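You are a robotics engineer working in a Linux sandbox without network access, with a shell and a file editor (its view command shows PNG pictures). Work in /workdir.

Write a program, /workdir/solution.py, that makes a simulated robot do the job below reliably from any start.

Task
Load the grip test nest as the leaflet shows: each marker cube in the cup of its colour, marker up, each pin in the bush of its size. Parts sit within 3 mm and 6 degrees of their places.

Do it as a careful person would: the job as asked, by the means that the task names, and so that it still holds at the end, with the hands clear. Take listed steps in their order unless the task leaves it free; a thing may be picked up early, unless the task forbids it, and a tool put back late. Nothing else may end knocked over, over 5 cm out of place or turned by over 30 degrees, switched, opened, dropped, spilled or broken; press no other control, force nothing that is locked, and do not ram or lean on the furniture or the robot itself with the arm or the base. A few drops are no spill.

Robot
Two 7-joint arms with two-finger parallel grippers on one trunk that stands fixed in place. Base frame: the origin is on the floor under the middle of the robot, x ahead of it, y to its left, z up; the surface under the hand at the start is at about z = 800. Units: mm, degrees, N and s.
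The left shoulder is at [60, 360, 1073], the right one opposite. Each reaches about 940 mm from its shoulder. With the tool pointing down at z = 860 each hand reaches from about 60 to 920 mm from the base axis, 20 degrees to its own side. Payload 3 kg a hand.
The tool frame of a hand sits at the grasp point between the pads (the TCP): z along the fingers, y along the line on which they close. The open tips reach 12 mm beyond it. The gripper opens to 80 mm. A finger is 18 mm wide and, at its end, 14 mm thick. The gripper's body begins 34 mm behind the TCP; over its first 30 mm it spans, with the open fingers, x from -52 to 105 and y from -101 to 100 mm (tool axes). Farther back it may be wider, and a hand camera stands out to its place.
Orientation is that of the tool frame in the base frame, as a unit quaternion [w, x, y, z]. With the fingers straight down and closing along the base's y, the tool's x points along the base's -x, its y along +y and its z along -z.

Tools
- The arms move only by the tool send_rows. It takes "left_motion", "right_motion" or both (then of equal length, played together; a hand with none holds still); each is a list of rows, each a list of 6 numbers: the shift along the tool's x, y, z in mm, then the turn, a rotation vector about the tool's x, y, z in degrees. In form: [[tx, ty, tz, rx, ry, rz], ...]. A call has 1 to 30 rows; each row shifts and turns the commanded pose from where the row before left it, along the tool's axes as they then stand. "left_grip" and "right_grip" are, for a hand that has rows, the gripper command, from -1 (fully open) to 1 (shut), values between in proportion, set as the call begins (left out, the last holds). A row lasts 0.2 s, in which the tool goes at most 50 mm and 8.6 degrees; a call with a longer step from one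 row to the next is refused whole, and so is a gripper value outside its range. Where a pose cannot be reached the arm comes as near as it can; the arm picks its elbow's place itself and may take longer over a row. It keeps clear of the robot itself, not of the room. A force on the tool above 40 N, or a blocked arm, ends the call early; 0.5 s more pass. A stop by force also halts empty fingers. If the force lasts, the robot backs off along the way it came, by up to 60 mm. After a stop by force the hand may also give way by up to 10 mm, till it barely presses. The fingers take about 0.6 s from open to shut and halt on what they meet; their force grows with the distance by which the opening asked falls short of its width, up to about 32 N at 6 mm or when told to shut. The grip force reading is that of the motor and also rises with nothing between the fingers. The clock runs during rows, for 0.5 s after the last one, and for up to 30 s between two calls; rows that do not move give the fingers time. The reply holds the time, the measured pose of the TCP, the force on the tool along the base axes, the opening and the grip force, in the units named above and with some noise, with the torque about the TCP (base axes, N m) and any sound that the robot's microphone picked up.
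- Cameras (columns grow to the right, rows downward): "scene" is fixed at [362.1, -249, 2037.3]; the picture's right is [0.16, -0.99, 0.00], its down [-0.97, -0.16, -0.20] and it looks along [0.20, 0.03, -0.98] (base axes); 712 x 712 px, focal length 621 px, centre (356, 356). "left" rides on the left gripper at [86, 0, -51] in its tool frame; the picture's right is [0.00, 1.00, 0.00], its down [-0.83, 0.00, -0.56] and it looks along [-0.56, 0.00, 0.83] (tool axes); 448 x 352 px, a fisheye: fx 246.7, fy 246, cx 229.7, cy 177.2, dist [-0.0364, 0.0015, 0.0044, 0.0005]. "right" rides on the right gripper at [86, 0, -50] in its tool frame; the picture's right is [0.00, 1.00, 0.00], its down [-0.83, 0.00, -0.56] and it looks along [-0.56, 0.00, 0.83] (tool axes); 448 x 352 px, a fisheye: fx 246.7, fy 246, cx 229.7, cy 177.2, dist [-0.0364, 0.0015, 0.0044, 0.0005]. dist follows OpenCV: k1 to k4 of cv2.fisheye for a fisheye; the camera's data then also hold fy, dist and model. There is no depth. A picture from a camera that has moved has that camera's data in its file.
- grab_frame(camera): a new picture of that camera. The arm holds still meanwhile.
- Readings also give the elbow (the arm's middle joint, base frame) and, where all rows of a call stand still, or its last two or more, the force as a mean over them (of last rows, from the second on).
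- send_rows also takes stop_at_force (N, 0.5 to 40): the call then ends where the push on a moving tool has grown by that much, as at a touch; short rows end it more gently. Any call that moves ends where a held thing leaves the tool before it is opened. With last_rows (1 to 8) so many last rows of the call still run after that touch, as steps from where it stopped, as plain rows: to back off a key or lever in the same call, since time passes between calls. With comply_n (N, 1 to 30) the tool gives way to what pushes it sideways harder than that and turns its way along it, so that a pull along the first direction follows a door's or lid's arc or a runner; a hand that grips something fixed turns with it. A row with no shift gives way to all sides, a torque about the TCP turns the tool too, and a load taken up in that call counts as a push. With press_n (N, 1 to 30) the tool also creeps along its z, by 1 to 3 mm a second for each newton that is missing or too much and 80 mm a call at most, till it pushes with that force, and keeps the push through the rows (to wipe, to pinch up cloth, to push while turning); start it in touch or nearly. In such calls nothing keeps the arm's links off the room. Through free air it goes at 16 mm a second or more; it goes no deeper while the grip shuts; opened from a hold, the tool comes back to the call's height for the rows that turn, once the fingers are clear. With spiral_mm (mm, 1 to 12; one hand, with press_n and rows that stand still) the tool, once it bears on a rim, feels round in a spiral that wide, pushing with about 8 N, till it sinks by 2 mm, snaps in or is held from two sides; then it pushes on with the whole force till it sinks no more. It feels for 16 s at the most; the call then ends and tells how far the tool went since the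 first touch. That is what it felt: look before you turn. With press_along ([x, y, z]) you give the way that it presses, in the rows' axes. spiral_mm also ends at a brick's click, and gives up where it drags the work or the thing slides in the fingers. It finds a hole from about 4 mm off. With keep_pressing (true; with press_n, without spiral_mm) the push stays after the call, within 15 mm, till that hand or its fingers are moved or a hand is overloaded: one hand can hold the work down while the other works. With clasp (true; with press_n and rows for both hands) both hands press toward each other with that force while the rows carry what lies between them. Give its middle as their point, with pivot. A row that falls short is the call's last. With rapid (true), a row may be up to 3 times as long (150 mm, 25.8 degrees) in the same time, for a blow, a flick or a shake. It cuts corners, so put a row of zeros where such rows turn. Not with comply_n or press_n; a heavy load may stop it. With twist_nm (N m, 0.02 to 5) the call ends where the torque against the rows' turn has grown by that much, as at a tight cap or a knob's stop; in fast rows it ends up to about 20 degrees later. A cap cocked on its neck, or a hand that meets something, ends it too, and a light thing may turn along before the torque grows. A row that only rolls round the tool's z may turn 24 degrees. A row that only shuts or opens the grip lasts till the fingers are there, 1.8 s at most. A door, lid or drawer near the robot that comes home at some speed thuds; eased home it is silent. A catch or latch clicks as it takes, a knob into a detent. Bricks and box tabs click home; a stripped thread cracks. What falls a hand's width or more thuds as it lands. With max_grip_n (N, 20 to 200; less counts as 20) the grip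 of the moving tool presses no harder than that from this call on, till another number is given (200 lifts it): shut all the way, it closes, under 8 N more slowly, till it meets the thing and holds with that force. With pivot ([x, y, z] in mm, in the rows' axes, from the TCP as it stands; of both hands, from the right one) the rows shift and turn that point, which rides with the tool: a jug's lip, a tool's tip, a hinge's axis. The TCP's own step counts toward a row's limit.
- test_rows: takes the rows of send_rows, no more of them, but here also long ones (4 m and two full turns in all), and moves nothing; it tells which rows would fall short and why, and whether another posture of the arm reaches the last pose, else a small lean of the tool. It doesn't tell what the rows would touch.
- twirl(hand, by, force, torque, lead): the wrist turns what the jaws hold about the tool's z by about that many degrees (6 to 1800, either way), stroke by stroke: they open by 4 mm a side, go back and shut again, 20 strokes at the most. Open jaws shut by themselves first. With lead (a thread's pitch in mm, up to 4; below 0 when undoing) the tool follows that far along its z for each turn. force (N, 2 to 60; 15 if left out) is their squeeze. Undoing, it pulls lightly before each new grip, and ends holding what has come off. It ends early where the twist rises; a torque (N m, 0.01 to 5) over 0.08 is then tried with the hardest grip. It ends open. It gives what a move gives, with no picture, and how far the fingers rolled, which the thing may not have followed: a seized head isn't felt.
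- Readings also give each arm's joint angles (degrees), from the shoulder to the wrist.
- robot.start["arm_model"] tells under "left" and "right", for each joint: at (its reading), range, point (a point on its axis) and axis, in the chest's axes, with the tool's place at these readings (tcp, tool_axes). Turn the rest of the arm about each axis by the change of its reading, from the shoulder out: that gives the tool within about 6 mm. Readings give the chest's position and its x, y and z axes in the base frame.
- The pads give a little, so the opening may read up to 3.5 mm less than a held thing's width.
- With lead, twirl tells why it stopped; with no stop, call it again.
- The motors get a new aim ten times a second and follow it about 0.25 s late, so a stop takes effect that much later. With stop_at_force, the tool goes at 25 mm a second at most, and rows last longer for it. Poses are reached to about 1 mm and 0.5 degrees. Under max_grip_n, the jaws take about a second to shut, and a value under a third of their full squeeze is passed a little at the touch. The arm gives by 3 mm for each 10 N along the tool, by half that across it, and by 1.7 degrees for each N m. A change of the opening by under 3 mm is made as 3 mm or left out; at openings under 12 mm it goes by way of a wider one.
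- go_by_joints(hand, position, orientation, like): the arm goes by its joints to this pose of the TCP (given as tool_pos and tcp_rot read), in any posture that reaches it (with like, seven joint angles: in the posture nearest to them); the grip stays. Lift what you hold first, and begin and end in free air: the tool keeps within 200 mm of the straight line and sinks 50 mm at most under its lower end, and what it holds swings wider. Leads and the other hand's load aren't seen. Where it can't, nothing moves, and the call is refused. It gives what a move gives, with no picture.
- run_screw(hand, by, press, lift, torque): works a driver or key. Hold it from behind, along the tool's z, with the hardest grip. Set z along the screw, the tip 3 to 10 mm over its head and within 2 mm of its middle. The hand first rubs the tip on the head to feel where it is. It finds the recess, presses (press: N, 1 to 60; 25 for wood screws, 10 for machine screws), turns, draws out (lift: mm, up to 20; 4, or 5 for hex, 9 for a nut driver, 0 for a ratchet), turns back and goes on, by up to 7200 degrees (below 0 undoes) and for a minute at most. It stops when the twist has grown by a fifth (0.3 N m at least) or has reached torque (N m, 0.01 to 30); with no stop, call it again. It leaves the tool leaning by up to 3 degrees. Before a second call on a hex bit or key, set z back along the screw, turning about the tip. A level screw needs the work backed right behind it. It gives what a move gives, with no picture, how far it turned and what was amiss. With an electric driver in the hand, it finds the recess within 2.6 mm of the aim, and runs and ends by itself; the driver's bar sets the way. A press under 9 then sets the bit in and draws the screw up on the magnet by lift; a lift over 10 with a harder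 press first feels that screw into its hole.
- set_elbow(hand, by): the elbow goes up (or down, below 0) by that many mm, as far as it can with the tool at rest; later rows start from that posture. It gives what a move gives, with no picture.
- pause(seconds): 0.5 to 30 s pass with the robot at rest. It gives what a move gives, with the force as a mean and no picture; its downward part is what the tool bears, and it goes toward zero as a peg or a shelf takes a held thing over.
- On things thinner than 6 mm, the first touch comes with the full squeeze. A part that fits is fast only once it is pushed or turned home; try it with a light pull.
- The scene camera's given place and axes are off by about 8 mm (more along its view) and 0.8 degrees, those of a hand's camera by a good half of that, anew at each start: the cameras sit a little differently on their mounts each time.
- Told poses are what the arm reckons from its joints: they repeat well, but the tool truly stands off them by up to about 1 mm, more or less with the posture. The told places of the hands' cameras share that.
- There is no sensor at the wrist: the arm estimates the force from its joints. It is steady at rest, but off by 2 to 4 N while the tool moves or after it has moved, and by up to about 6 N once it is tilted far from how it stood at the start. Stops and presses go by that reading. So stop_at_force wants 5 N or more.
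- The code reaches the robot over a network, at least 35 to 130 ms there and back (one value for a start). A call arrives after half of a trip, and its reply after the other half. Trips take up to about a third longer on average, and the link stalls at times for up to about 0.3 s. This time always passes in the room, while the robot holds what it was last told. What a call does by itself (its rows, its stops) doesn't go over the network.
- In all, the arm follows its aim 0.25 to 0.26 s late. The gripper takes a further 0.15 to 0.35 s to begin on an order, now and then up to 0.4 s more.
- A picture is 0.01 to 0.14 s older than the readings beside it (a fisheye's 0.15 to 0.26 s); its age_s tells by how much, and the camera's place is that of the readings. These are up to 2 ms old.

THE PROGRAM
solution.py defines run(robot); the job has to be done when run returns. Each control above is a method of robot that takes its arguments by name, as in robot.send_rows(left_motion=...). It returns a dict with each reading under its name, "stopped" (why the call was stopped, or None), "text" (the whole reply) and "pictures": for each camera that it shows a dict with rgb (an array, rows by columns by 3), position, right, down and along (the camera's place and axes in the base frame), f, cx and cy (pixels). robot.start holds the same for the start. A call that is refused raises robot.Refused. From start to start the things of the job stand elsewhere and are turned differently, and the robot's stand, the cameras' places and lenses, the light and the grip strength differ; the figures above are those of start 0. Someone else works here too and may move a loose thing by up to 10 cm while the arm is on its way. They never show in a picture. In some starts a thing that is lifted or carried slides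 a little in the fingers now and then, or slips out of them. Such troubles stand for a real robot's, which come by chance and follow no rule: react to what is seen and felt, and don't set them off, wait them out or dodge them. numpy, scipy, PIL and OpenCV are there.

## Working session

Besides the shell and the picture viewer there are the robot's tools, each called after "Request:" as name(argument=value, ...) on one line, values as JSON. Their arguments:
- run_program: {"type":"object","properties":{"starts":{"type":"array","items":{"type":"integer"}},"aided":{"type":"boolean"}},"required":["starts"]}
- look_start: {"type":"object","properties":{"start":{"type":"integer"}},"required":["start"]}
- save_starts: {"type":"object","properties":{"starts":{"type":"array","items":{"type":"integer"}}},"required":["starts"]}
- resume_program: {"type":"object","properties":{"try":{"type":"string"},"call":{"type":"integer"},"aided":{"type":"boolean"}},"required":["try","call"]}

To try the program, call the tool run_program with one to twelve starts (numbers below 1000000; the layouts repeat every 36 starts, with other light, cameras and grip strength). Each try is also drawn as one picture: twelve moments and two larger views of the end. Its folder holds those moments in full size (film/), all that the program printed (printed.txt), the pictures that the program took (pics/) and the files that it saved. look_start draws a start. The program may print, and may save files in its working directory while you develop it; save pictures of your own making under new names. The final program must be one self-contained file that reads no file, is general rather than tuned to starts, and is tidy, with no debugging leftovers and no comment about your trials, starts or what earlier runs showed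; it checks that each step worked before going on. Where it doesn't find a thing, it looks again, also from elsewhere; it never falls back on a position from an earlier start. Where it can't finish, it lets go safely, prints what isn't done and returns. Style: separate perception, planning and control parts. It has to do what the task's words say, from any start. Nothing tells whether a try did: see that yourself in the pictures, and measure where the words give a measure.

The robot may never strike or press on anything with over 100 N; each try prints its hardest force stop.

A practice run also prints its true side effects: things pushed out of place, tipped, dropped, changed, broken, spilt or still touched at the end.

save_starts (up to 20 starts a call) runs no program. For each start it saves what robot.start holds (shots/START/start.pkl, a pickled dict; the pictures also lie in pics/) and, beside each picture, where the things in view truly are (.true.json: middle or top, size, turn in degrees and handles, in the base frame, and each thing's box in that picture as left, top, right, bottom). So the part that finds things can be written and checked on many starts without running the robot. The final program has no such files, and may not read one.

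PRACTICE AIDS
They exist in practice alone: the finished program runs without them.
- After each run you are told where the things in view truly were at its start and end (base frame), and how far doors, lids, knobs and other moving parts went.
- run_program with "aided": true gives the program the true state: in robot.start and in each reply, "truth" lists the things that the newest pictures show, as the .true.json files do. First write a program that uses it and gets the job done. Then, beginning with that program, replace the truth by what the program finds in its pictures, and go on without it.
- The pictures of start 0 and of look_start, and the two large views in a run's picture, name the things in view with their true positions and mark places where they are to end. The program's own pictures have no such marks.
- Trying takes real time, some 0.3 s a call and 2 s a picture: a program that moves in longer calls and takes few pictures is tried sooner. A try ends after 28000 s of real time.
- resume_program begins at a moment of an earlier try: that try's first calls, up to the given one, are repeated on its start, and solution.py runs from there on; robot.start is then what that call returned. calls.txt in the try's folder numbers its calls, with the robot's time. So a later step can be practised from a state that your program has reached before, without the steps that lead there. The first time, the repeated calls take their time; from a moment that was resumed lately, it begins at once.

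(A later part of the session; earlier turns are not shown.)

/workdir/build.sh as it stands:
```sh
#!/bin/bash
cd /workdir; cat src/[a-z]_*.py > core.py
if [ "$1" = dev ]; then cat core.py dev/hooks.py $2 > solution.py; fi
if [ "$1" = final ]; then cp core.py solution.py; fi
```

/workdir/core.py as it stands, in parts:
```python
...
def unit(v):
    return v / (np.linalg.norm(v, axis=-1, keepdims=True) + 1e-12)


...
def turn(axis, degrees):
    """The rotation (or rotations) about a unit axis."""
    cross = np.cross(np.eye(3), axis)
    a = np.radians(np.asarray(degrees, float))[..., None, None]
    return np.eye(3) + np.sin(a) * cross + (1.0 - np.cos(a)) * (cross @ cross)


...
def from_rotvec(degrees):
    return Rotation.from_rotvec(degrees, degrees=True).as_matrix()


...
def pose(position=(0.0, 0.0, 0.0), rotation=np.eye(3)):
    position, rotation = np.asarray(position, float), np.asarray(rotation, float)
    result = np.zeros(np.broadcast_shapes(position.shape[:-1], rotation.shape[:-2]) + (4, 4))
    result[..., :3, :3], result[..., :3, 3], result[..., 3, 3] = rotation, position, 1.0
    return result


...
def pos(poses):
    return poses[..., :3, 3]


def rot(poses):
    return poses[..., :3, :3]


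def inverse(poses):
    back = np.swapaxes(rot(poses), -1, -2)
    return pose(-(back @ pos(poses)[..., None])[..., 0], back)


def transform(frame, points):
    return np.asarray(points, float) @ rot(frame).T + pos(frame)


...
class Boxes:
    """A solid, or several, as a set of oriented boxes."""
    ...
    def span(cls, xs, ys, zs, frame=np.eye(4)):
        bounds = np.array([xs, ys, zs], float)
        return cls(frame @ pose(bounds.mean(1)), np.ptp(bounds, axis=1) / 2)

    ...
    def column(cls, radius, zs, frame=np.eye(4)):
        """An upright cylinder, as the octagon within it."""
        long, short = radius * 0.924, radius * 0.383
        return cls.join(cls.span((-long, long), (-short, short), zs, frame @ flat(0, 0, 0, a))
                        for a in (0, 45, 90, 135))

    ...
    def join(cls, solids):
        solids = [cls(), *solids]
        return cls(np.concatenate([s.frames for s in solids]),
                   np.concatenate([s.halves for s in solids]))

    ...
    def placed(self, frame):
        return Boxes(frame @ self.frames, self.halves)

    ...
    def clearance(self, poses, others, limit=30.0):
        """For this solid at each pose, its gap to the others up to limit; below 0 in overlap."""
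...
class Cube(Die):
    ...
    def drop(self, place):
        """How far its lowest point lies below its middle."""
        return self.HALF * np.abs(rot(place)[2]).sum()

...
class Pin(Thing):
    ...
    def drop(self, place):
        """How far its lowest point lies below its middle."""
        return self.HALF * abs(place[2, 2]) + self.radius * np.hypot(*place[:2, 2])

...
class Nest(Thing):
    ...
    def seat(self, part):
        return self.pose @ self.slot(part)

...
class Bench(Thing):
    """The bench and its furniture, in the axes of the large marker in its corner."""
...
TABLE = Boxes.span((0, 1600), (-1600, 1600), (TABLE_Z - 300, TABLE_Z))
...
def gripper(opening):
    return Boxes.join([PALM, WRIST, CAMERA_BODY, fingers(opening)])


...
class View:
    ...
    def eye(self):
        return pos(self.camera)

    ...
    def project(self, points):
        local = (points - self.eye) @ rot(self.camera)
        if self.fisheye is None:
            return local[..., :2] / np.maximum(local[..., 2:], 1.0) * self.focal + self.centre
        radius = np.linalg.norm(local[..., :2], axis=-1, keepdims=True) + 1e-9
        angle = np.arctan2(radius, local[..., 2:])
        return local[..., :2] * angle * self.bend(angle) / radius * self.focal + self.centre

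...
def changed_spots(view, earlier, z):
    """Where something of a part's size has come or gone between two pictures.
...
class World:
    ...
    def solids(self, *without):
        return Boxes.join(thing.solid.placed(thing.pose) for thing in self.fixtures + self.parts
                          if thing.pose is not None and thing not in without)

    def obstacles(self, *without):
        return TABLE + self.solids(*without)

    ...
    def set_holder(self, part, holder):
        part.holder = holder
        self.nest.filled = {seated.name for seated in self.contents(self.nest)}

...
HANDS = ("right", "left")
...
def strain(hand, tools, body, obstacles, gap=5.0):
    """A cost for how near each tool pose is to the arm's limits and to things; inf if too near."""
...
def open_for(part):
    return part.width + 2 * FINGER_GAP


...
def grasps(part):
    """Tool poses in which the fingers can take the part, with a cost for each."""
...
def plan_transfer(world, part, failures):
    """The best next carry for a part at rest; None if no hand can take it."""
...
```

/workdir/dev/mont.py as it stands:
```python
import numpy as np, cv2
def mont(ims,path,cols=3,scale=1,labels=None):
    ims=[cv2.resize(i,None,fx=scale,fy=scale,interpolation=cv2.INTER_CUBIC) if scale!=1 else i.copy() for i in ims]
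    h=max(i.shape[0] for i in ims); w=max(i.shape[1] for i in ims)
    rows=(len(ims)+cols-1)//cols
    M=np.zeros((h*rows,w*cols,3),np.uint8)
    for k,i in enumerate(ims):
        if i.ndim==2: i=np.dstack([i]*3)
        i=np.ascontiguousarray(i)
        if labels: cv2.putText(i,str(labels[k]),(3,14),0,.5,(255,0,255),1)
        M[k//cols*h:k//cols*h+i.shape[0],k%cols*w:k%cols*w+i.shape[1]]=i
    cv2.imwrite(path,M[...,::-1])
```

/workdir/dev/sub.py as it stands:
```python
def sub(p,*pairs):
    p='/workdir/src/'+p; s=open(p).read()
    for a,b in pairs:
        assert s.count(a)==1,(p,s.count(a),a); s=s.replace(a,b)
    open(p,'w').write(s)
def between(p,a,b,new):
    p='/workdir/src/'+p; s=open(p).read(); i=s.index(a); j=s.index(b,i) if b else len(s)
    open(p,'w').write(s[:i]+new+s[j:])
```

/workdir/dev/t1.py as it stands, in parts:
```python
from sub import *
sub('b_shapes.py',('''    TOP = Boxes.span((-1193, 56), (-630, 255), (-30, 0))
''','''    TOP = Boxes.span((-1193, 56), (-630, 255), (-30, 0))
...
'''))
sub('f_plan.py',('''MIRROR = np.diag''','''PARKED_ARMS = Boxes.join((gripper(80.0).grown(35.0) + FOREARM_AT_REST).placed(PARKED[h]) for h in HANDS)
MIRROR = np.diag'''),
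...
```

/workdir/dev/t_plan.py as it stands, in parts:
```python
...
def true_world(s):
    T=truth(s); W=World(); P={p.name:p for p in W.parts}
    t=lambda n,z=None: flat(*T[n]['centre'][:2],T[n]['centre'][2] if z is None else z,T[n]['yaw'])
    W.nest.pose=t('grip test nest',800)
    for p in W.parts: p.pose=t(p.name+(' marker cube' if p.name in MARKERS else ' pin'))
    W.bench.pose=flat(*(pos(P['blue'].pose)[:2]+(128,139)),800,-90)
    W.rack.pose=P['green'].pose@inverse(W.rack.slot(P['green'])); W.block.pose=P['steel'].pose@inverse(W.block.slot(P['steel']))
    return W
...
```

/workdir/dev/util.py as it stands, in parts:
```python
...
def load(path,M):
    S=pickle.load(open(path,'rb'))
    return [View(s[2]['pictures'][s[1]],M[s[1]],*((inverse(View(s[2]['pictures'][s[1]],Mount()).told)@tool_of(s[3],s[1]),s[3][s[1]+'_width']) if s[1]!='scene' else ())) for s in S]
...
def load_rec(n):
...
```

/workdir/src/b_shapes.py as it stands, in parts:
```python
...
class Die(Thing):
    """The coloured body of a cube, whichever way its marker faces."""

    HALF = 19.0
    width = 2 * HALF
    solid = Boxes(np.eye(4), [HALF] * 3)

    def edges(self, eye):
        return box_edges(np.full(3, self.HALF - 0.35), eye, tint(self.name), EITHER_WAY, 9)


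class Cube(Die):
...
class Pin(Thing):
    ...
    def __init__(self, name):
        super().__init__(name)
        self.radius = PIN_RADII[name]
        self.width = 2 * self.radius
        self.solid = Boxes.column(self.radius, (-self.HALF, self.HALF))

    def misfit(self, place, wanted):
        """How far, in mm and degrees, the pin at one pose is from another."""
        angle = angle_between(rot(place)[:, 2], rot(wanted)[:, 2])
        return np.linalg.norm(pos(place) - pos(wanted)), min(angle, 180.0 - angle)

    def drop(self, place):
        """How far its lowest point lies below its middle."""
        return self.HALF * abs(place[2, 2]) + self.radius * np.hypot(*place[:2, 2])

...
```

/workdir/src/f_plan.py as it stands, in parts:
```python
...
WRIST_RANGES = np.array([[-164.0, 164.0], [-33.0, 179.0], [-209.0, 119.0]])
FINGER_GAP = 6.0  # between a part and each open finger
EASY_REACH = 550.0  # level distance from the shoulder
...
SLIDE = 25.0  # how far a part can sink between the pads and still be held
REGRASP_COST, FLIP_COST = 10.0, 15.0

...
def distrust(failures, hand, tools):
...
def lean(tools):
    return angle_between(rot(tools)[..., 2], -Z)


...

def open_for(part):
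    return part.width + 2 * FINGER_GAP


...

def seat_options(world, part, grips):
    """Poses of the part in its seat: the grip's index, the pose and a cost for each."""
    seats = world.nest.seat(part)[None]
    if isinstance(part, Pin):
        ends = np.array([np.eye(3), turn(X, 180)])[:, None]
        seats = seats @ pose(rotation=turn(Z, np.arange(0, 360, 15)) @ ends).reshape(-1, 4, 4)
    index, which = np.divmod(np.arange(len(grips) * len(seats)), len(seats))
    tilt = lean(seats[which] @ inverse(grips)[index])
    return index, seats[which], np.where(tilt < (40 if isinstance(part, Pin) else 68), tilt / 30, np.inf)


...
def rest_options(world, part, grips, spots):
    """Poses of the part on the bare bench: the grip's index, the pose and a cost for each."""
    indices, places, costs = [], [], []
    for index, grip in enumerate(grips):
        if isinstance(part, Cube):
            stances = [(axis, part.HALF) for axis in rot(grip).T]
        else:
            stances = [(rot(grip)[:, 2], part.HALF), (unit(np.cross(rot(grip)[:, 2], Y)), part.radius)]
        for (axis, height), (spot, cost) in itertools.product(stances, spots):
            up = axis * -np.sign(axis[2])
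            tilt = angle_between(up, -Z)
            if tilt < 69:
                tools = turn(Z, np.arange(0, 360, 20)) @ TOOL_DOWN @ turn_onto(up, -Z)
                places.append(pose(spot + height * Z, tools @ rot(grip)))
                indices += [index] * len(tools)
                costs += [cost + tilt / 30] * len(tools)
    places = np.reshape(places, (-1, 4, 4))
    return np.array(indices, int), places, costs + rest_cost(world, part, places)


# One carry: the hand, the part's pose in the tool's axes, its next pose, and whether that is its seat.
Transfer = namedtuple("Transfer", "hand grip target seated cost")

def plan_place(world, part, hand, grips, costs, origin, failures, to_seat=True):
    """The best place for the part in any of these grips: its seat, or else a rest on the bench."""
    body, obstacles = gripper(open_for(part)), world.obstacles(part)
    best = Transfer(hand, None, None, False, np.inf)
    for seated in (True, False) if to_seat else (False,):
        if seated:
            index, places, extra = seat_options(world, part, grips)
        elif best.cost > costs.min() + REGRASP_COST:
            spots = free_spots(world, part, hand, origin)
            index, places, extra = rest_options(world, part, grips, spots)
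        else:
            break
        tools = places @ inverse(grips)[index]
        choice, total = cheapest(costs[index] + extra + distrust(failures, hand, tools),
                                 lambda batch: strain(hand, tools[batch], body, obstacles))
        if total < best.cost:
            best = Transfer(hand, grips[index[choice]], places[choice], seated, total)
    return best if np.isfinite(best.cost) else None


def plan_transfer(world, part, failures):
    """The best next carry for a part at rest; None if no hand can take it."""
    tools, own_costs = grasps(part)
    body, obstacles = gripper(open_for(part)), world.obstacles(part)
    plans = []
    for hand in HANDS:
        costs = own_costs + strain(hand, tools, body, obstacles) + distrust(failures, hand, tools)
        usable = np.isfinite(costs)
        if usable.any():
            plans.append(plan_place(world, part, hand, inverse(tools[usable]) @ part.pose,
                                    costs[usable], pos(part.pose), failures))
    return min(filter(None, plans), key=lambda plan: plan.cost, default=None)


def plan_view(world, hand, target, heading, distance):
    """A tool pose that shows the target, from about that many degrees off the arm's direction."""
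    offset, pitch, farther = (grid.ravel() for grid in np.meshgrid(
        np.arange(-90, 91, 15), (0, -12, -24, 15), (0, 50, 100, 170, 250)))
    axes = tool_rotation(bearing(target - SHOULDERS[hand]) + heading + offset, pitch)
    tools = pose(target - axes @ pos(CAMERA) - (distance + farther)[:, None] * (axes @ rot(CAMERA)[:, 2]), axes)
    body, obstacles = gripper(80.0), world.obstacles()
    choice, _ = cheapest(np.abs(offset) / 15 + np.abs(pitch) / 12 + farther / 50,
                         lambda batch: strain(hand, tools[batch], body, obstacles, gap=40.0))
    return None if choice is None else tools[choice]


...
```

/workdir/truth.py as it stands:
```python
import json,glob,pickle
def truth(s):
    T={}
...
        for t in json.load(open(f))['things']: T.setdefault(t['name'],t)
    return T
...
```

```bash
cd /workdir && python -c "import mujoco; print(mujoco.__version__)"; sed -n '132,148p;179,200p' runs/011_start13/log.txt | sed -E 's/\s+/ /g' | cut -c1-170; echo; sed -n '2500,2526p' runs/011_start13/log.txt | sed -E 's/\s+/ /g' | cut -c1-170; cat dev/truth.py; ls shots | head -50 | tr '\n' ' '
```

```text
3.10.0
PLACE yellow seat=False cost 25.4 [ 660. -560. 819.] y70.0 t90.0
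#88 134s r 19 [659.9, -560.6, 926.6] [-19.8 -0.3 -0.1] w 37.8 F [0.5, -1.0, -0.3] q [-19 24 1 108 0 48 2] 
#89 pic right
 held yellow [-1. -0.95 11.01] d [-0.56 -0.95 -0.19 0.17 0.07 0.33] m0.93 n85 0.6s
#90 139s r 21 [658.5, -557.3, 839.4] [-19.9 0.1 -0.5] w 37.8 F [0.0, -0.5, 0.8] q [-21 32 3 109 -2 39 2] ['stop_at_force'] 
#91 142s r 11 [659.1, -556.9, 830.4] [-19.9 0.1 -0.5] w 37.8 F [-0.4, -0.2, 1.5] q [-21 34 3 109 -2 38 3] ['stop_at_force'] stopped in row 10 (right hand): the force on t
#92 144s r 4 [658.3, -557.3, 830.4] [-19.9 0.1 -0.5] w 49.7 F [0.1, 0.4, 0.9] q [-21 33 3 109 -2 38 2] ['right_grip'] 
#93 146s r 7 [658.4, -557.7, 895.2] [-19.9 0.1 -0.5] w 49.7 F [-0.4, 0.4, -0.4] q [-21 27 3 109 -1 44 2] 
PLAN yellow right seat=False cost 22.2 0.5s
#95 153s r 29 [652.1, -557.0, 923.2] [160. 54.9 0.3] w 49.7 F [1.4, 0.3, 2.7] q [ -45 22 25 119 -164 14 -24] ['right_grip'] 
#96 pic right
 sight yellow 1 [ 660.38 -557.98 819.11] y69.9 t90.0 m0.86 n36 d [ 0.38 2.02 0.11 -0. -0. -0.08] 0.1s
#97 155s r 6 [651.5, -555.3, 858.5] [159.9 54.8 0.1] w 49.7 F [1.1, 0.8, 2.8] q [ -52 32 32 119 -164 23 -30] 
#98 158s r 10 [652.0, -555.4, 830.2] [159.9 54.7 0.3] w 49.7 F [1.5, 0.6, 2.7] q [ -57 38 37 119 -164 26 -35] ['stop_at_force'] 
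#99 160s r 6 [652.0, -554.4, 830.2] [159.9 55.1 -0.3] w 37.8 F [1.3, 0.7, 3.1] q [ -57 38 36 119 -164 27 -36] ['right_grip'] 
#100 162s r 5 [652.2, -554.8, 865.8] [159.9 55. -0.3] w 37.8 F [0.7, 0.0, 2.3] q [ -57 32 37 120 -161 23 -36] 
PLACE yellow seat=False cost 12.4 [ 660. -560. 819.] y-50.0 t0.0
#119 test right hand would fall short: row 5, 6, 7, 8, 9, 10 (row 5: joint 2, 7 at its end (1 is at the shoulder); short by 3.0 mm and 7.0 degrees; another posture of the
#120 test right hand would fall short: row 5, 6, 7, 8, 9, 10 (row 5: joint 2, 7 at its end (1 is at the shoulder); short by 1.0 mm and 4.0 degrees; another posture of the
#121 test right hand would fall short: row 6, 7, 8, 9, 10 (row 6: joint 2, 7 at its end (1 is at the shoulder); short by 5.0 mm and 23.0 degrees; another posture of the a
SETBACK the way is out of the right arm's reach
PLACE yellow seat=False cost 12.9 [ 660. -560. 819.] y-10.0 t0.0
#123 172s r 21 [658.5, -571.5, 925.8] [ 80. -35.1 -0. ] w 37.8 F [-1.1, 0.1, -2.1] q [ -63 38 41 100 11 61 -112] 
#124 pic right
 held yellow [-2.96 -0.91 13.35] d [ 1.13 -0.91 -0.27 0.11 -0.14 -0.03] m0.81 n31 0.4s
#125 177s r 21 [657.2, -568.9, 837.1] [ 80. -35.5 -0.2] w 37.8 F [0.7, 1.9, -2.7] q [ -60 47 38 100 8 53 -115] ['stop_at_force'] 
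#126 179s r 10 [656.9, -568.9, 828.2] [ 80. -35.5 -0.2] w 37.8 F [-0.1, 2.4, -0.5] q [ -59 48 37 99 8 53 -115] ['stop_at_force'] stopped in row 7 (right hand): the force 
#127 181s r 4 [657.0, -568.9, 828.2] [ 80. -35.5 -0.2] w 49.7 F [-0.1, 2.3, -0.9] q [ -59 48 37 99 8 53 -115] ['right_grip'] 
#128 183s r 7 [656.6, -568.9, 892.8] [ 80. -35.5 -0.2] w 49.7 F [-1.4, -0.6, -1.6] q [ -62 41 40 100 10 58 -113] 
PLAN yellow right seat=True cost 0.9 0.1s
#130 187s r 17 [660.5, -559.6, 917.8] [-10. -0.4 0.1] w 49.7 F [0.0, -0.5, 0.5] q [-27 25 9 108 -5 47 -5] ['right_grip'] 
#131 pic right
 sight yellow 1 [ 658.28 -559.54 819.16] y-10.6 t0.2 m0.94 n93 d [-1.72 0.46 0.16 -0.15 -0.03 -0.59] 0.1s
#132 189s r 6 [657.8, -560.0, 857.8] [-10.4 0.1 0.2] w 49.7 F [0.3, -0.6, 1.1] q [-26 31 8 109 -6 41 -4] 
#133 192s r 10 [658.5, -559.6, 829.8] [-10.4 0.1 0.2] w 49.7 F [-0.3, 0.2, -0.6] q [-25 34 7 109 -7 38 -4] ['stop_at_force'] 
#134 194s r 6 [658.3, -559.1, 830.2] [-10.4 0.4 -0.1] w 37.5 F [0.3, 0.5, 0.4] q [-26 34 7 109 -6 38 -4] ['right_grip'] 
#135 196s r 5 [658.1, -559.0, 866.2] [-10.4 0.4 -0.1] w 37.5 F [-0.6, -1.2, 1.5] q [-26 30 8 109 -6 42 -4] 
PLACE yellow seat=True cost 0.9 [ 652.2 -273.09 845.03] y-55.8 t0.0
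#137 200s r 15 [652.9, -273.0, 929.8] [-55.9 0. 0.2] w 37.5 F [0.9, -0.3, 0.8] q [ -3 19 12 116 -5 46 68] 

#2015 3136s r 15 [534.4, -242.5, 957.6] [-50.2 -0.3 -0.2] w 28.6 F [0.0, -1.2, 1.2] q [ 8 -1 6 138 0 42 64] 
#2016 pic right
#2018 3139s r 11 [520.5, -282.4, 957.3] [ 9.4 0.2 -0.2] w 28.6 F [0.0, -1.0, 0.5] q [ 7 -4 2 142 1 42 0] 
#2019 pic right
#2021 3142s r 11 [547.6, -315.3, 957.9] [69.6 -0.1 0.2] w 28.6 F [-1.9, -1.4, 0.8] q [ 6 -1 -1 138 0 43 -64] 
#2022 pic right
 sight nest 3 [ 621.78 -337.05 800.03] y-85.8 t0.0 m0.90 n438 d [-0.38 0.09 0.05 -0. 0. -0.03] 0.2s
 DISCOVER brass [ 562.32 -275.26 818. ] 3 False None 4.9s
#2024 3152s r 20 [629.3, -264.7, 957.3] [-54.3 -0. 0.5] w 28.6 F [-1.0, 1.2, 1.8] q [ 14 13 -5 119 1 48 63] 
#2025 pic right
#2027 3155s r 11 [612.4, -305.2, 958.3] [ 5.8 -0.2 -0.1] w 28.6 F [-0.4, 0.4, 1.0] q [ 6 9 -1 125 0 46 0] 
#2028 pic right
#2030 3158s r 11 [636.3, -337.9, 956.6] [65.8 0.1 -0.3] w 28.6 F [-0.1, 0.1, -0.7] q [ -1 13 3 120 -1 48 -63] 
#2031 pic right
 sight nest 3 [ 621.64 -336.79 799.9 ] y-85.7 t0.0 m0.85 n504 d [-0.14 0.25 -0.13 0. -0. 0.03] 0.2s
 DISCOVER brass [ 654.13 -299.85 818. ] 3 True [ 651.87 -691.96 823.02] y-149.6 t70.7 m0.60 None 5.9s
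PLAN brass right seat=False cost 13.5 0.2s
#2033 3169s r 20 [652.0, -692.4, 923.7] [-57.3 -12.3 -0.3] w 28.6 F [0.4, -2.1, 1.6] q [ -6 30 -25 106 10 36 23] ['right_grip'] 
#2034 pic right
 sight brass 1 none 0.0s
#2036 3172s r 12 [319.2, -621.0, 1120.1] [-29.9 0.2 0.1] w 28.6 F [0.9, -1.6, 0.7] q [-12 -39 -28 143 -18 73 1] 
#2037 pic scene
 sight bench 1 [ 832.84 -707.45 800. ] y-89.8 t0.0 m0.92 n72 d [-0.01 0.08 0. 0. -0. 0.23] 0.0s
 sight nest 1 [ 621.32 -336.76 800. ] y-85.6 t0.0 m0.90 n220 d [-0.32 0.03 0.1 0. -0. 0.1 ] 0.1s
 sight rack 1 [617.99 -69.61 800. ] y-83.3 t0.0 m0.83 n175 d [ 0.45 -0.69 0.15 -0. -0. 0.32] 0.0s
 sight pin block 1 [814.04 196.55 800. ] y-112.9 t0.0 m0.87 n78 d [-0.17 -1.36 0.04 0. 0. 0.12] 0.0s
SETBACK it does not stay in one place
0 1 10 11 12 13 14 15 16 17 18 19 2 20 21 22 23 24 25 26 27 28 29 3 30 31 32 33 34 35 4 5 6 7 8 9 cat: dev/truth.py: No such file or directory
```

```bash
cd /workdir && cat truth.py dev/t_plan.py; ls . dev; sed -n '432,452p' runs/011_start2/log.txt | sed -E 's/\s+/ /g' | cut -c1-200
```

```text
import json,glob,pickle
def truth(s):
    T={}
    for f in sorted(glob.glob(f'/workdir/shots/{s}/pics/*.true.json')):
        for t in json.load(open(f))['things']: T.setdefault(t['name'],t)
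    return T
def start(s): return pickle.load(open(f'/workdir/shots/{s}/start.pkl','rb'))
from util import *
import time
def true_world(s):
    T=truth(s); W=World(); P={p.name:p for p in W.parts}
    t=lambda n,z=None: flat(*T[n]['centre'][:2],T[n]['centre'][2] if z is None else z,T[n]['yaw'])
    W.nest.pose=t('grip test nest',800)
    for p in W.parts: p.pose=t(p.name+(' marker cube' if p.name in MARKERS else ' pin'))
    W.bench.pose=flat(*(pos(P['blue'].pose)[:2]+(128,139)),800,-90)
    W.rack.pose=P['green'].pose@inverse(W.rack.slot(P['green'])); W.block.pose=P['steel'].pose@inverse(W.block.slot(P['steel']))
    return W
def show(h,tool,W,p):
    room,q7=posture(h,tool[None]); c=gripper(open_for(p)).clearance(tool[None],W.obstacles(p))[0]
    return '%s y%4.0f p%3.0f rm%3.0f q%4.0f c%2.0f'%(pos(tool).round().astype(int),*tool_angles(rot(tool))[:2],room[0],q7[0],c)
def play(W,p,verbose=True):
    out=[]
    for k in range(6):
        t0=time.time(); pl=plan_transfer(W,p); dt=time.time()-t0
        if pl is None: out.append('NONE'); print('  NO PLAN',p.name); break
        if verbose: print('  %-6s %s %s -> %s %s cost %.1f %.1fs'%(p.name,pl.hand[0],show(pl.hand,p.pose@inverse(pl.grip),W,p),show(pl.hand,pl.target@inverse(pl.grip),W,p),'SEAT' if pl.seated else 'rest',pl.cost,dt))
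        out.append('%s%.0f'%(pl.hand[0],pl.cost)); p.pose=pl.target
        if pl.seated: break
    return p.name[:3]+':'+','.join(out)
if __name__=='__main__':
    for h in HANDS:
        S=start(0); print(posture(h,tool_of(S,h)[None]),S[h+'_joint angles'])
    print(tool_angles(tool_rotation(30,20,10)))
    starts=[int(a) for a in sys.argv[1:]]
    for s in starts or range(36):
        W=true_world(s); print(s,' '.join(play(W,p,bool(starts)) for p in W.parts),flush=True)
.:
build.sh
core.py
dev
pics
runs
shots
solution.py
src
src_v1
start0
truth.py
v

dev:
bias.py
bias2.py
cam.py
colours.py
decode.py
diff.py
drops.py
furn.py
furn2.py
hooks.py
kin0.py
kin1.py
m0.pkl
m4.pkl
mont.py
nestfit.py
nestfit2.py
nestfit3.py
nestmoves.py
nestx.npy
sub.py
summary.py
t1.py
t_detect.py
t_diff.py
t_held.py
t_held2.py
t_motion.py
t_pin.py
t_pin2.py
t_plan.py
t_survey.py
util.py
xlib.py
INJECT drop steel [554.4 -3.7 911.5]
#304 470s l 2 [554.1, -4.2, 911.6] [-53.4 0.2 -0.2] w 20.5 F [0.1, 2.2, -0.4] q [ 35 22 1 113 -1 45 -16] 
#305 472s l 6 [554.1, -4.2, 911.6] [-53.4 0.2 -0.2] w 0.0 F [0.2, 2.2, -0.5] q [ 35 22 1 113 -1 45 -16] ['left_grip'] 
SETBACK it slipped out of the fingers
#307 477s l 19 [322.0, 621.9, 1116.3] [29.8 -0.3 0.3] w 0.0 F [0.2, -1.2, 2.3] q [ -9 -39 -30 144 -19 73 2] 
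#308 478s l 0 [320.4, 619.9, 1120.4] [29.7 -0.2 0.2] w 0.0 F [0.8, 3.1, -0.1] q [-18 -37 -22 144 -14 72 -3] ['hand', 'position', 'orientation', 'like'] 
#309 pic scene
 sight bench 1 [ 931.73 -606.03 800. ] y-90.1 t0.0 m0.92 n72 d [ 0.39 -0.77 0. 0. 0. 0.62] 0.0s
 sight nest 1 [ 716.56 -290.01 800. ] y-80.7 t0.0 m0.86 n156 d [-0.53 0.47 -0. 0. 0. -0.38] 0.1s
 sight rack 1 [617.75 30.31 800. ] y-67.8 t0.0 m0.85 n179 d [ 0.07 1.3 0.15 -0. -0. -0.14] 0.0s
 sight pin block 1 [792.38 289.94 800. ] y-82.3 t0.0 m0.86 n131 d [ 0.23 -2.97 -0.13 -0.2 -0.06 -0.1 ] 0.0s
 LEADS [[554.0, -4.0], [808.0, 317.0], [818.0, -273.0], [792.0, 293.0], [816.0, 291.0], [797.0, -517.0], [809.0, -562.0], [797.0, -749.0]]
#311 482s r 18 [513.4, 13.8, 957.9] [-24.2 0.1 0.1] w 32.5 F [1.9, -0.7, 0.3] q [ 13 16 28 117 -10 49 71] 
#312 pic right
#314 485s r 11 [519.9, -29.2, 957.9] [35.9 -0.1 -0.2] w 32.5 F [0.0, 0.0, -0.5] q [ 2 13 34 122 -10 47 7] 
#315 pic right
#317 488s r 11 [558.0, -46.6, 958.1] [95.7 0.2 -0. ] w 32.5 F [1.1, -0.4, 0.3] q [ -5 18 39 117 -16 50 -53] 
#318 pic right
 sight rack 3 [617.61 28.92 799.84] y-67.7 t0.0 m0.86 n404 d [-0.07 -0.1 -0. 0. 0. 0. ] 0.1s
 DISCOVER steel [554.1 -4.2 818. ] 3 False None 4.6s
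#320 498s r 20 [321.2, -620.7, 1119.0] [-30.1 -0.1 -0.1] w 32.5 F [0.8, 0.7, -0.8] q [-52 -34 6 144 4 70 -18] 
```

```bash
cd /workdir/dev && cat > x.py <<'E'
from util import *
V,M=load_rec((11,2))
sc=[k for k in V if V[k].cam=='scene' and k<=309]; print(sc[-3:])
def crop(v,p,r,k):
    c=v.project(np.array(p,float)).round().astype(int); im=np.pad(v.rgb,((r,r),(r,r),(0,0)))[c[1]:c[1]+2*r,c[0]:c[0]+2*r]
    return cv2.resize(im,None,fx=k,fy=k,interpolation=cv2.INTER_CUBIC)
p=(589,34,824)
ims=[crop(V[k],p,60,3) for k in sc[-2:]]+[crop(V[k],p,90,2) for k in (312,315,318)]
d=np.abs(V[309].image-V[sc[-2]].image); v=V[309]; import copy; w=copy.copy(v); w.rgb=np.clip(d*800,0,255).astype(np.uint8); ims.insert(2,crop(w,p,60,3))
mont(ims,'../v/a.png',3)
print([(s[:2].round(),round(float(t),1)) for s,t in changed_spots(V[309],V[sc[-2]],818) if t>3])
E
python x.py
```

```text
[256, 293, 309]
[(array([808., 317.]), 22.2), (array([656., -10.]), 5.2), (array([694., -60.]), 6.7), (array([592.,  34.]), 39.2), (array([529.,  77.]), 3.2), (array([628., -85.]), 6.5), (array([370.,  42.]), 11.1), (array([442., -19.]), 7.6), (array([293., 100.]), 10.4), (array([253., 124.]), 6.8), (array([ 513., -112.]), 7.5), (array([ 583., -258.]), 12.3), (array([286., -24.]), 4.2), (array([ 368., -113.]), 4.1), (array([ 500., -212.]), 11.2), (array([199., -35.]), 6.7), (array([ 339., -171.]), 6.0), (array([ 380., -235.]), 7.8), (array([ 427., -318.]), 13.4), (array([ 309., -239.]), 8.9), (array([ 325., -288.]), 17.9), (array([ 492., -435.]), 14.0), (array([ 395., -368.]), 9.2), (array([ 466., -459.]), 12.1), (array([ 401., -428.]), 8.0), (array([ 333., -362.]), 8.7), (array([ 313., -357.]), 8.0), (array([ 383., -421.]), 9.3)]
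```

View /workdir/v/a.png

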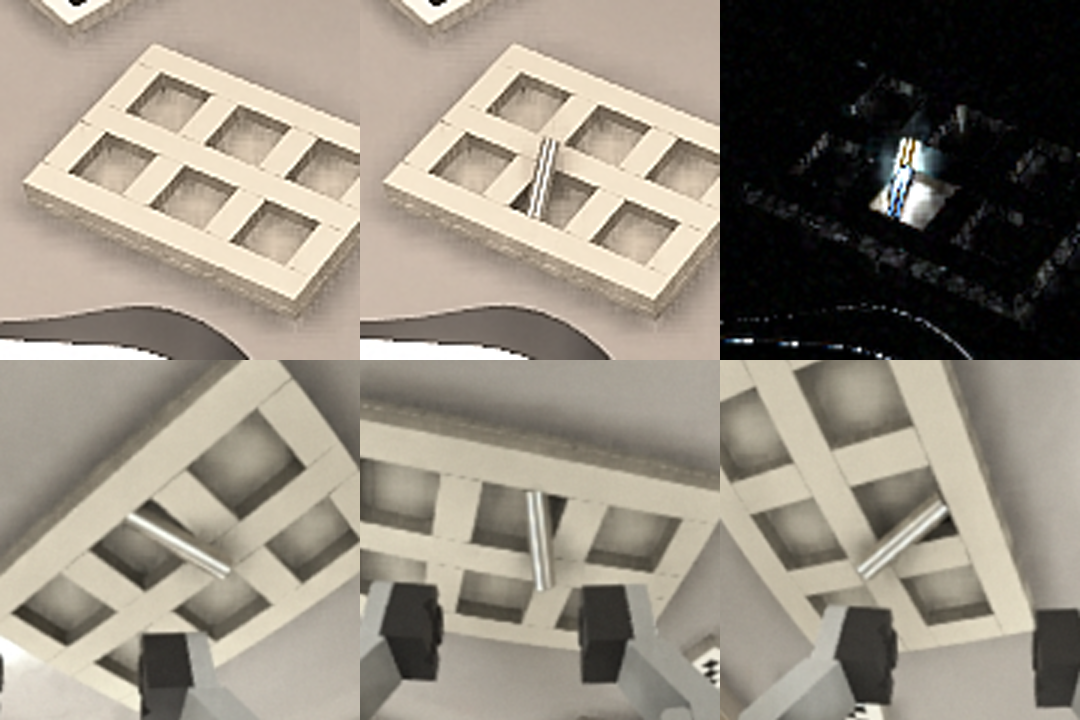

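```bash
cd /workdir/dev && sed -i 's/plan_transfer(W,p)/plan_transfer(W,p,[])/' t_plan.py && cat > dropsim.py <<'E'
"""resting poses of dropped parts, from a toy model made of my own boxes"""
from util import *
from t_plan import true_world
import mujoco
def staged(s,i):
    W=true_world(s)
    for p in W.parts[:i]: p.pose=W.nest.seat(p); W.set_holder(p,W.nest)
    return W,W.parts[i]
def q(R): x,y,z,w=Rotation.from_matrix(R).as_quat(); return '%f %f %f %f'%(w,x,y,z)
def v(a): return ' '.join('%f'%(x/1000) for x in a)
def model(W,p):
    B=W.solids(p)+(W.bench.TOP+W.bench.SIDE_STAND).placed(W.bench.pose)
    g=''.join('<geom type="box" pos="%s" quat="%s" size="%s"/>'%(v(pos(F)),q(rot(F)),v(h)) for F,h in zip(B.frames,B.halves))
    own='type="box" size=".019 .019 .019" density="700"' if isinstance(p,Cube) else 'type="cylinder" size="%s" density="8000"'%v((p.radius,30))
    return mujoco.MjModel.from_xml_string('<mujoco><option timestep="0.002" cone="elliptic"/><default><geom condim="6" friction="0.5 0.001 0.00008" solref="0.006 0.8"/></default><worldbody>%s<body><freejoint/><geom %s/></body></worldbody></mujoco>'%(g,own))
if __name__=='__main__':
    rng=np.random.default_rng(0); out=[]
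    for s in range(36):
        for i in range(8):
            W,p=staged(s,i); m=model(W,p); d=mujoco.MjData(m); a,b=pos(p.pose),pos(W.nest.seat(p)); obs=W.obstacles(p)
            for k in range(4):
                u=rng.random()*(0.15 if k==0 else 1); c=a+(b-a)*u+rng.normal(0,3+25*np.sin(np.pi*u),3); c[2]=rng.uniform(870,950)
                R=from_rotvec(rng.normal(0,4,3))@turn(Z,rng.normal(0,40*u+2))@rot(p.pose)
                while p.solid.clearance(pose(c,R)[None],obs)[0]<8: c[2]+=5
                mujoco.mj_resetData(m,d); d.qpos[:3]=c/1000; d.qpos[3:]=np.array(q(R).split(),float); d.qvel[:3]=unit(b-a)*0.15*min(1,u*5)*rng.random(); d.qvel[3:]=rng.normal(0,1,3)
                mujoco.mj_step(m,d,2500); w,x,y,z=d.qpos[3:]
                out.append((s,i,pose(d.qpos[:3]*1000,Rotation.from_quat([x,y,z,w]).as_matrix())))
    pickle.dump(out,open('drops.pkl','wb')); print(len(out),'fell',sum(o[2][2,3]<790 for o in out))
E
time python dropsim.py && cat > t_cover.py <<'E'
from dropsim import *
from collections import Counter
import time, multiprocessing as mp
def kind(W,p):
    near=[t.name for t in W.fixtures if p.solid.clearance(p.pose[None],t.solid.placed(t.pose))[0]<3]
    lv=np.abs(rot(p.pose)[2]).max()>0.997 if isinstance(p,Cube) else not 0.06<abs(p.pose[2,2])<0.997
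    return ('cube' if isinstance(p,Cube) else 'pin')+(' level' if lv else ' tilt')+(' up' if p.pose[2,3]-p.drop(p.pose)>802 else '')+' '+','.join(near)
def one(n):
    s,i,P=D[n]; W,p=staged(s,i); p.pose=P; W.set_holder(p,None); k=kind(W,p); t=time.time()
    pl=plan_transfer(W,p,[]); return n,k,None if pl is None else pl.cost,time.time()-t
D=pickle.load(open('drops.pkl','rb'))
if __name__=='__main__':
    idx=[n for n in range(len(D)) if D[n][2][2,3]>790]
    if len(sys.argv)>1: idx=pickle.load(open(sys.argv[1],'rb'))
    R=mp.Pool(2).map(one,idx,8); A=Counter(r[1] for r in R); F=Counter(r[1] for r in R if r[2] is None)
    print(len(R),'none',sum(F.values()),'max t %.1f'%max(r[3] for r in R)); print('; '.join('%s %d/%d'%(k,F[k],c) for k,c in A.most_common() if F[k] or c>25))
    pickle.dump([r[0] for r in R if r[2] is None],open('none2.pkl' if len(sys.argv)>1 else 'none.pkl','wb'))
E
OMP_NUM_THREADS=1 OPENBLAS_NUM_THREADS=1 timeout 500 python t_cover.py
```

```text
1152 fell 0
1152 none 198 max t 1.1
cube level  2/261; pin level  74/221; cube level up rack 1/145; cube tilt up rack 0/114; cube level up nest 26/83; pin level bench 47/56; pin level up pin block 0/35; pin level up nest 24/34; cube tilt nest 0/28; cube level up  0/26; cube tilt up nest 1/23; pin level pin block 11/20; pin level up rack 1/18; pin tilt up rack 1/13; pin level nest 2/9; pin level rack 2/9; pin tilt up nest 1/4; pin tilt bench,rack 1/3; pin level bench,pin block 1/2; cube level bench 1/2; pin tilt rack,pin block 1/1; pin tilt bench,pin block 1/1
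real	0m50.667s
user	0m50.276s
sys	0m0.239s
```

```bash
cd /workdir/dev && cat > x.py <<'E'
from t_cover import *
import matplotlib; matplotlib.use('Agg'); import matplotlib.pyplot as plt
N=pickle.load(open(sys.argv[1],'rb')); fig,ax=plt.subplots(1,2,figsize=(14,6.5)); why=Counter()
for n in N:
    s,i,P=D[n]; W,p=staged(s,i); p.pose=P; W.set_holder(p,None)
    T,_=grasps(p); c=gripper(open_for(p)).clearance(T,W.obstacles(p))>0.75
    r=np.any([np.isfinite(strain(h,T,Boxes.span((0,1),(0,1),(0,1)),TABLE.placed(pose(-500*Z)))) for h in HANDS],0)
    k='clear' if not c.any() else 'reach' if not r.any() else 'both' if not (c&r).any() else 'place'; why[k]+=1
    col={'clear':'r','reach':'b','both':'m','place':'g'}[k]
    for a,F in zip(ax,(W.bench.pose,W.nest.pose)):
        L=inverse(F)@P
        if isinstance(p,Pin): e=transform(L,[[0,0,30],[0,0,-30]]); a.plot(e[:,0],e[:,1],col)
        else: a.plot(*pos(L)[:2],col+'s')
for a,S in zip(ax,(Bench.solid+Bench.TOP,W.nest.solid)):
    for F,h in zip(S.frames,S.halves):
        e=transform(F,np.array([[1,1,0],[1,-1,0],[-1,-1,0],[-1,1,0],[1,1,0]])*h); a.plot(e[:,0],e[:,1],'k',lw=.5)
    a.set_aspect(1)
ax[1].set_xlim(-220,220); ax[1].set_ylim(-220,220); plt.tight_layout(); plt.savefig('../v/a.png',dpi=80); print(why)
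E
python x.py none.pkl
```

```text
Traceback (most recent call last):
  File "/workdir/dev/x.py", line 2, in <module>
    import matplotlib; matplotlib.use('Agg'); import matplotlib.pyplot as plt
    ^^^^^^^^^^^^^^^^^
ModuleNotFoundError: No module named 'matplotlib'
```

View /workdir/v/a.png

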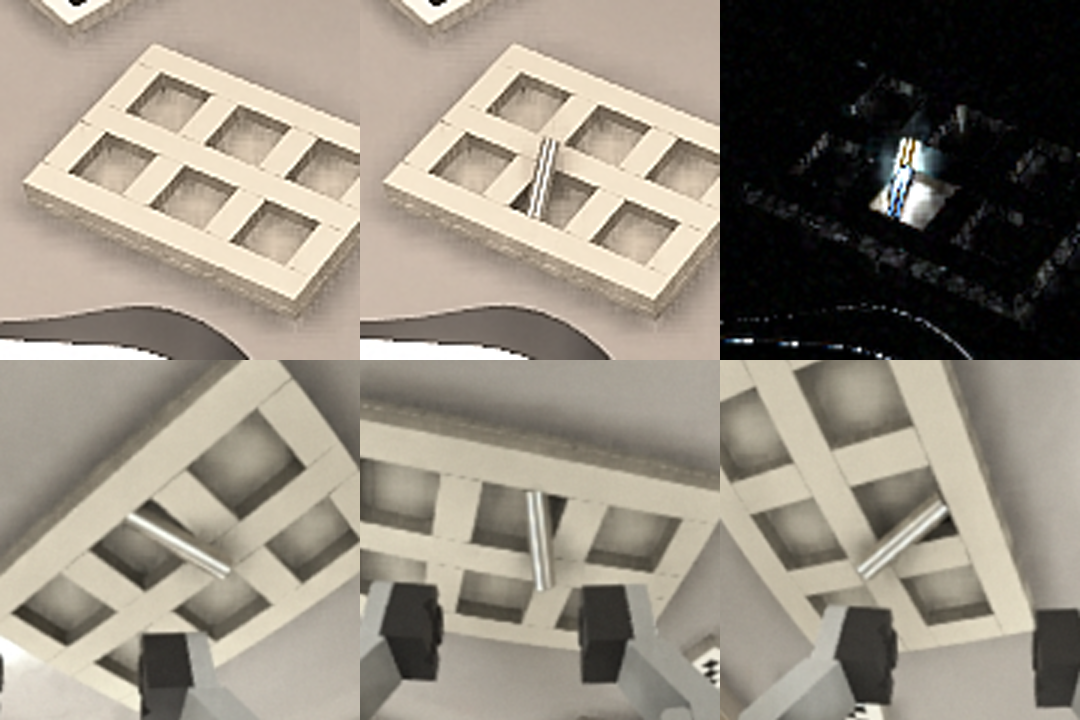

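```bash
cd /workdir/dev && cat > t_why.py <<'E'
from t_cover import *
N=pickle.load(open(sys.argv[1],'rb')); why=Counter(); im=np.full((560,1300,3),255,np.uint8)
maps=[lambda e:np.c_[(e[:,0]+1200)*0.58,(260-e[:,1])*0.58].astype(np.int32),lambda e:np.c_[1020+e[:,0]*1.3,280-e[:,1]*1.3].astype(np.int32)]
def poly(k,e,col,w=1):
    if k==0 or np.abs(e[:,:2]).max()<210: cv2.polylines(im,[maps[k](e)],False,col,w)
sq=np.array([[1,1,0],[1,-1,0],[-1,-1,0],[-1,1,0],[1,1,0]])
for n in N:
    s,i,P=D[n]; W,p=staged(s,i); p.pose=P; W.set_holder(p,None)
    T=grasps(p)[0]; c=gripper(open_for(p)).clearance(T,W.obstacles(p))>0.75
    r=np.any([np.isfinite(strain(h,T,Boxes.span((0,1),(0,1),(0,1)),TABLE.placed(pose(-500*Z)))) for h in HANDS],0)
    k='clear' if not c.any() else 'reach' if not r.any() else 'both' if not (c&r).any() else 'place'; why[k]+=1
    col={'clear':(0,0,255),'reach':(255,0,0),'both':(255,0,255),'place':(0,160,0)}[k]
    for a,F in enumerate((W.bench.pose,W.nest.pose)):
        L=inverse(F)@P; poly(a,transform(L,[[0,0,30],[0,0,-30]]) if isinstance(p,Pin) else pos(L)+sq*3,col,2)
for a,S in enumerate((Bench.solid,W.nest.solid)):
    for F,h in zip(S.frames,S.halves): poly(a,transform(F,sq*h),(0,0,0))
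cv2.imwrite('../v/a.png',im); print(why)
E
python t_why.py none.pkl
```

```text
Counter({'clear': 175, 'both': 13, 'reach': 10})
```

View /workdir/v/a.png

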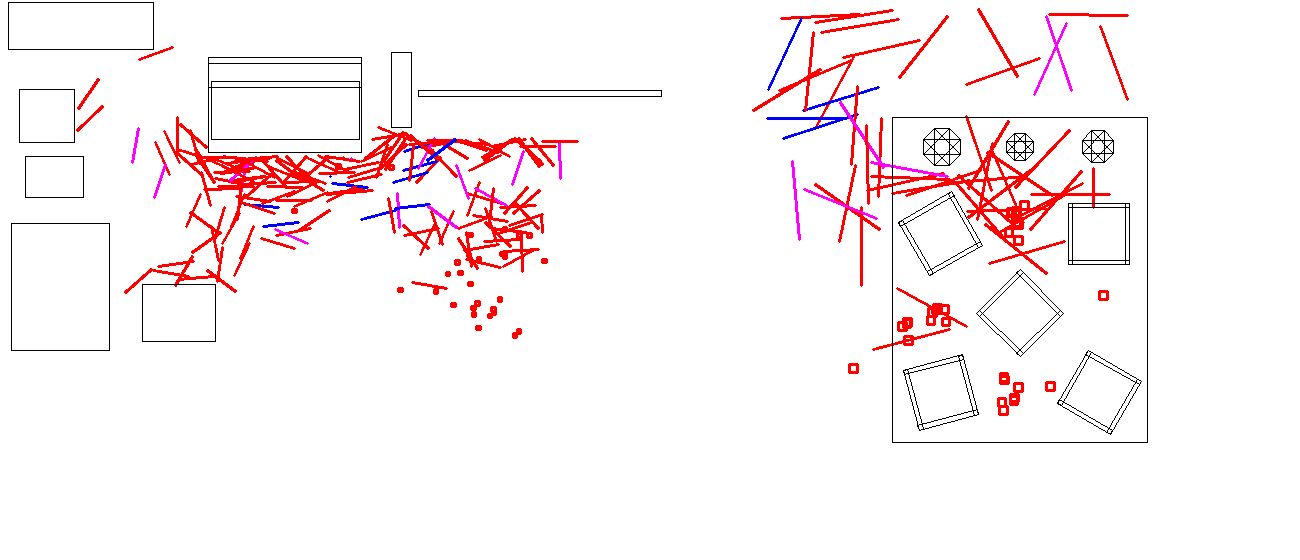

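```bash
cd /workdir && cp -r src src_v2 && cd dev && cat > x.py <<'E'
from sub import *
sub('b_shapes.py',
("""    width = 2 * HALF
    solid = Boxes(np.eye(4), [HALF] * 3)

""","""    solid = Boxes(np.eye(4), [HALF] * 3)

    def width(self, grip):
        return 2 * self.HALF

"""),
("""        self.width = 2 * self.radius
        self.solid = Boxes.column(self.radius, (-self.HALF, self.HALF))
""","""        self.solid = Boxes.column(self.radius, (-self.HALF, self.HALF))

    @staticmethod
    def by_its_ends(grip):
        return abs(grip[1, 2]) > 0.8

    def width(self, grip):
        \"\"\"Its size between the pads, given its pose in the tool's axes.\"\"\"
        return 2 * (self.HALF if self.by_its_ends(grip) else self.radius)
"""))
between('f_plan.py','def open_for(part):','def seat_options','''def open_for(part, grip):
    return part.width(grip) + 2 * FINGER_GAP


# A family of grasps: closing directions, points for the TCP with their costs, pitches, and the
# gap between the part and each open finger.
Holds = namedtuple("Holds", "closings points pitches gap")


def spread_points(centre, way, shifts, lifts, lift_cost):
    return [(centre + shift * way + lift * Z, abs(shift) / 30 + lift_cost * lift)
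            for shift, lift in itertools.product(shifts, lifts)]


def usual_holds(part):
    centre, axes = pos(part.pose), rot(part.pose).T
    if isinstance(part, Cube):
        points = [(centre + lift * Z, cost) for lift, cost in ((11, 0.0), (14, 3.0), (5, 0.5))]
        pitches = (0, -10, 10, -20, 20, -28, -33, 30, 40, 45, 50, 55, 60)
        return [Holds(np.r_[axes, -axes], points, pitches, FINGER_GAP)]
    axis = axes[2] * np.copysign(1.0, axes[2, 2])
    side = unit(np.cross(axis, Z)) if axis[2] < 0.99 else axes[0]
    if axis[2] > 0.8:
        points = [(centre + 14.0 * axis, 0.0), (centre + 20.0 * axis, 2.0)]
        closings = turn(axis, np.arange(0, 360, 15)) @ side
        return [Holds(closings, points, (0, -12, -22, -32, 15, 30), FINGER_GAP)]
    points = spread_points(centre, axis, (0, -14, 14), (0, 4, 6, 8, 10), 0.2)
    return [Holds([side, -side], points, (0, -12, -22, -26, -30, 15, 30), FINGER_GAP)]


def cramped_holds(part):
    """Shallow, slanted and narrow grasps, for a part that lies close to other things."""
    centre, axes = pos(part.pose), rot(part.pose).T
    pitches = (0, -10, 10, -20, 20, -30, 30, 45)
    if isinstance(part, Cube):
        families = []
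        for closing in axes[np.abs(axes[:, 2]) < 0.72]:
            level = unit(np.cross(closing, Z))
            points = spread_points(centre, level, (0, -8, 8, -16, 16), (11, 17, 22), 0.1)
            closings = turn(level, [0, -9, 9, 180, 171, 189]) @ closing
            families.append(Holds(closings, points, pitches, NARROW_GAP))
        return families
    axis = axes[2] * np.copysign(1.0, axes[2, 2])
    side = unit(np.cross(axis, Z)) if axis[2] < 0.99 else axes[0]
    if axis[2] > 0.8:
        points = [(centre + along * axis, along / 10) for along in (14, 24, 32)]
        return [Holds(turn(axis, np.arange(0, 360, 10)) @ side, points, pitches, NARROW_GAP)]
    rolls = np.add.outer([0, 180], [0, -7, 7, -15, 15, -25, 25]).ravel()
    along = spread_points(centre, axis, (0, -14, 14, -28, 28), (0, 4, 7, 10), 0.2)
    across = spread_points(centre, side, np.array([0, -0.5, 0.5, -1, 1]) * (part.radius + 3),
                           (0, 4, 7, 10, part.radius + 5), 0.2)
    return [Holds(turn(axis, rolls) @ side, along, pitches, NARROW_GAP),
            *(Holds([axis, -axis], across, pitches, gap) for gap in (FINGER_GAP, NARROW_GAP))]


def grasps(holds):
    """The tool poses of a family of grasps, with a cost for each."""
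    tools, costs = [], []
    for closing, pitch in itertools.product(holds.closings, holds.pitches):
        down = unit(closing[2] * closing - Z)
        axes = np.c_[np.cross(closing, down), closing, down] @ turn(Y, pitch)
        shorts = (0.0, 9.0) if pitch >= 40 and holds.gap == FINGER_GAP else (0.0,)
        for (point, cost), short in itertools.product(holds.points, shorts):
            if abs(closing[2]) < 0.72:
                tools.append(pose(point - short * unit(axes[:, 2] * (1, 1, 0)), axes))
                costs.append(cost + short / 6)
    tools = np.reshape(tools, (-1, 4, 4))
    return tools, costs + lean(tools) / 15


''')
sub('f_plan.py',
("FINGER_GAP = 6.0  # between a part and each open finger","FINGER_GAP, NARROW_GAP = 6.0, 2.5  # between a part and each open finger"),
("REGRASP_COST, FLIP_COST = 10.0, 15.0","REGRASP_COST, FLIP_COST, CRAMPED_COST = 10.0, 15.0, 25.0"),
("""        else:
            stances = [(rot(grip)[:, 2], part.HALF), (unit(np.cross(rot(grip)[:, 2], Y)), part.radius)]
""","""        elif part.by_its_ends(grip):
            stances = [(Z, part.radius)]
        else:
            axis = rot(grip)[:, 2]
            stances = [(axis, part.HALF), (unit(np.cross(axis, Y)), part.radius)]
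"""),
("""# One carry: the hand, the part's pose in the tool's axes, its next pose, and whether that is its seat.
Transfer = namedtuple("Transfer", "hand grip target seated cost")""",
"""# One carry: the hand, the part's pose in the tool's axes, the part's next pose, whether that is
# its seat, the cost, and the opening with which the fingers go round it.
Transfer = namedtuple("Transfer", "hand grip target seated cost opening", defaults=[None])"""),
("""    body, obstacles = gripper(open_for(part)), world.obstacles(part)
    best = Transfer""","""    body, obstacles = gripper(open_for(part, grips[0])), world.obstacles(part)
    best = Transfer"""))
between('f_plan.py','def plan_transfer','def plan_view','''def transfers(world, part, families, failures):
    """For each family of grasps and each hand, the best next carry, where there is one."""
    for holds, hand in itertools.product(families, HANDS):
        tools, costs = grasps(holds)
        if not len(tools):
            continue
        grips = inverse(tools) @ part.pose
        opening = part.width(grips[0]) + 2 * holds.gap
        costs += strain(hand, tools, gripper(opening), world.obstacles(part))
        costs += distrust(failures, hand, tools)
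        usable = np.argsort(costs)[:min(np.isfinite(costs).sum(), 300)]
        if len(usable):
            plan = plan_place(world, part, hand, grips[usable], costs[usable], pos(part.pose), failures)
            if plan:
                yield plan._replace(opening=opening)


def plan_transfer(world, part, failures):
    """The best next carry for a part at rest; None if no hand can take it."""
    plans = list(transfers(world, part, usual_holds(part), failures))
    if not any(plan.cost < CRAMPED_COST + REGRASP_COST for plan in plans):
        plans += [plan._replace(cost=plan.cost + CRAMPED_COST)
                  for plan in transfers(world, part, cramped_holds(part), failures)]
    return min(plans, key=lambda plan: plan.cost, default=None)


''')
E
python x.py && ../build.sh && export OMP_NUM_THREADS=1 OPENBLAS_NUM_THREADS=1 && timeout 550 python t_cover.py none.pkl
```

```text
198 none 56 max t 2.0
pin level  11/74; pin level bench 20/47; cube level up nest 1/26; pin level up nest 19/24; pin level pin block 3/11; pin level rack 1/2; pin level bench,pin block 1/1
```

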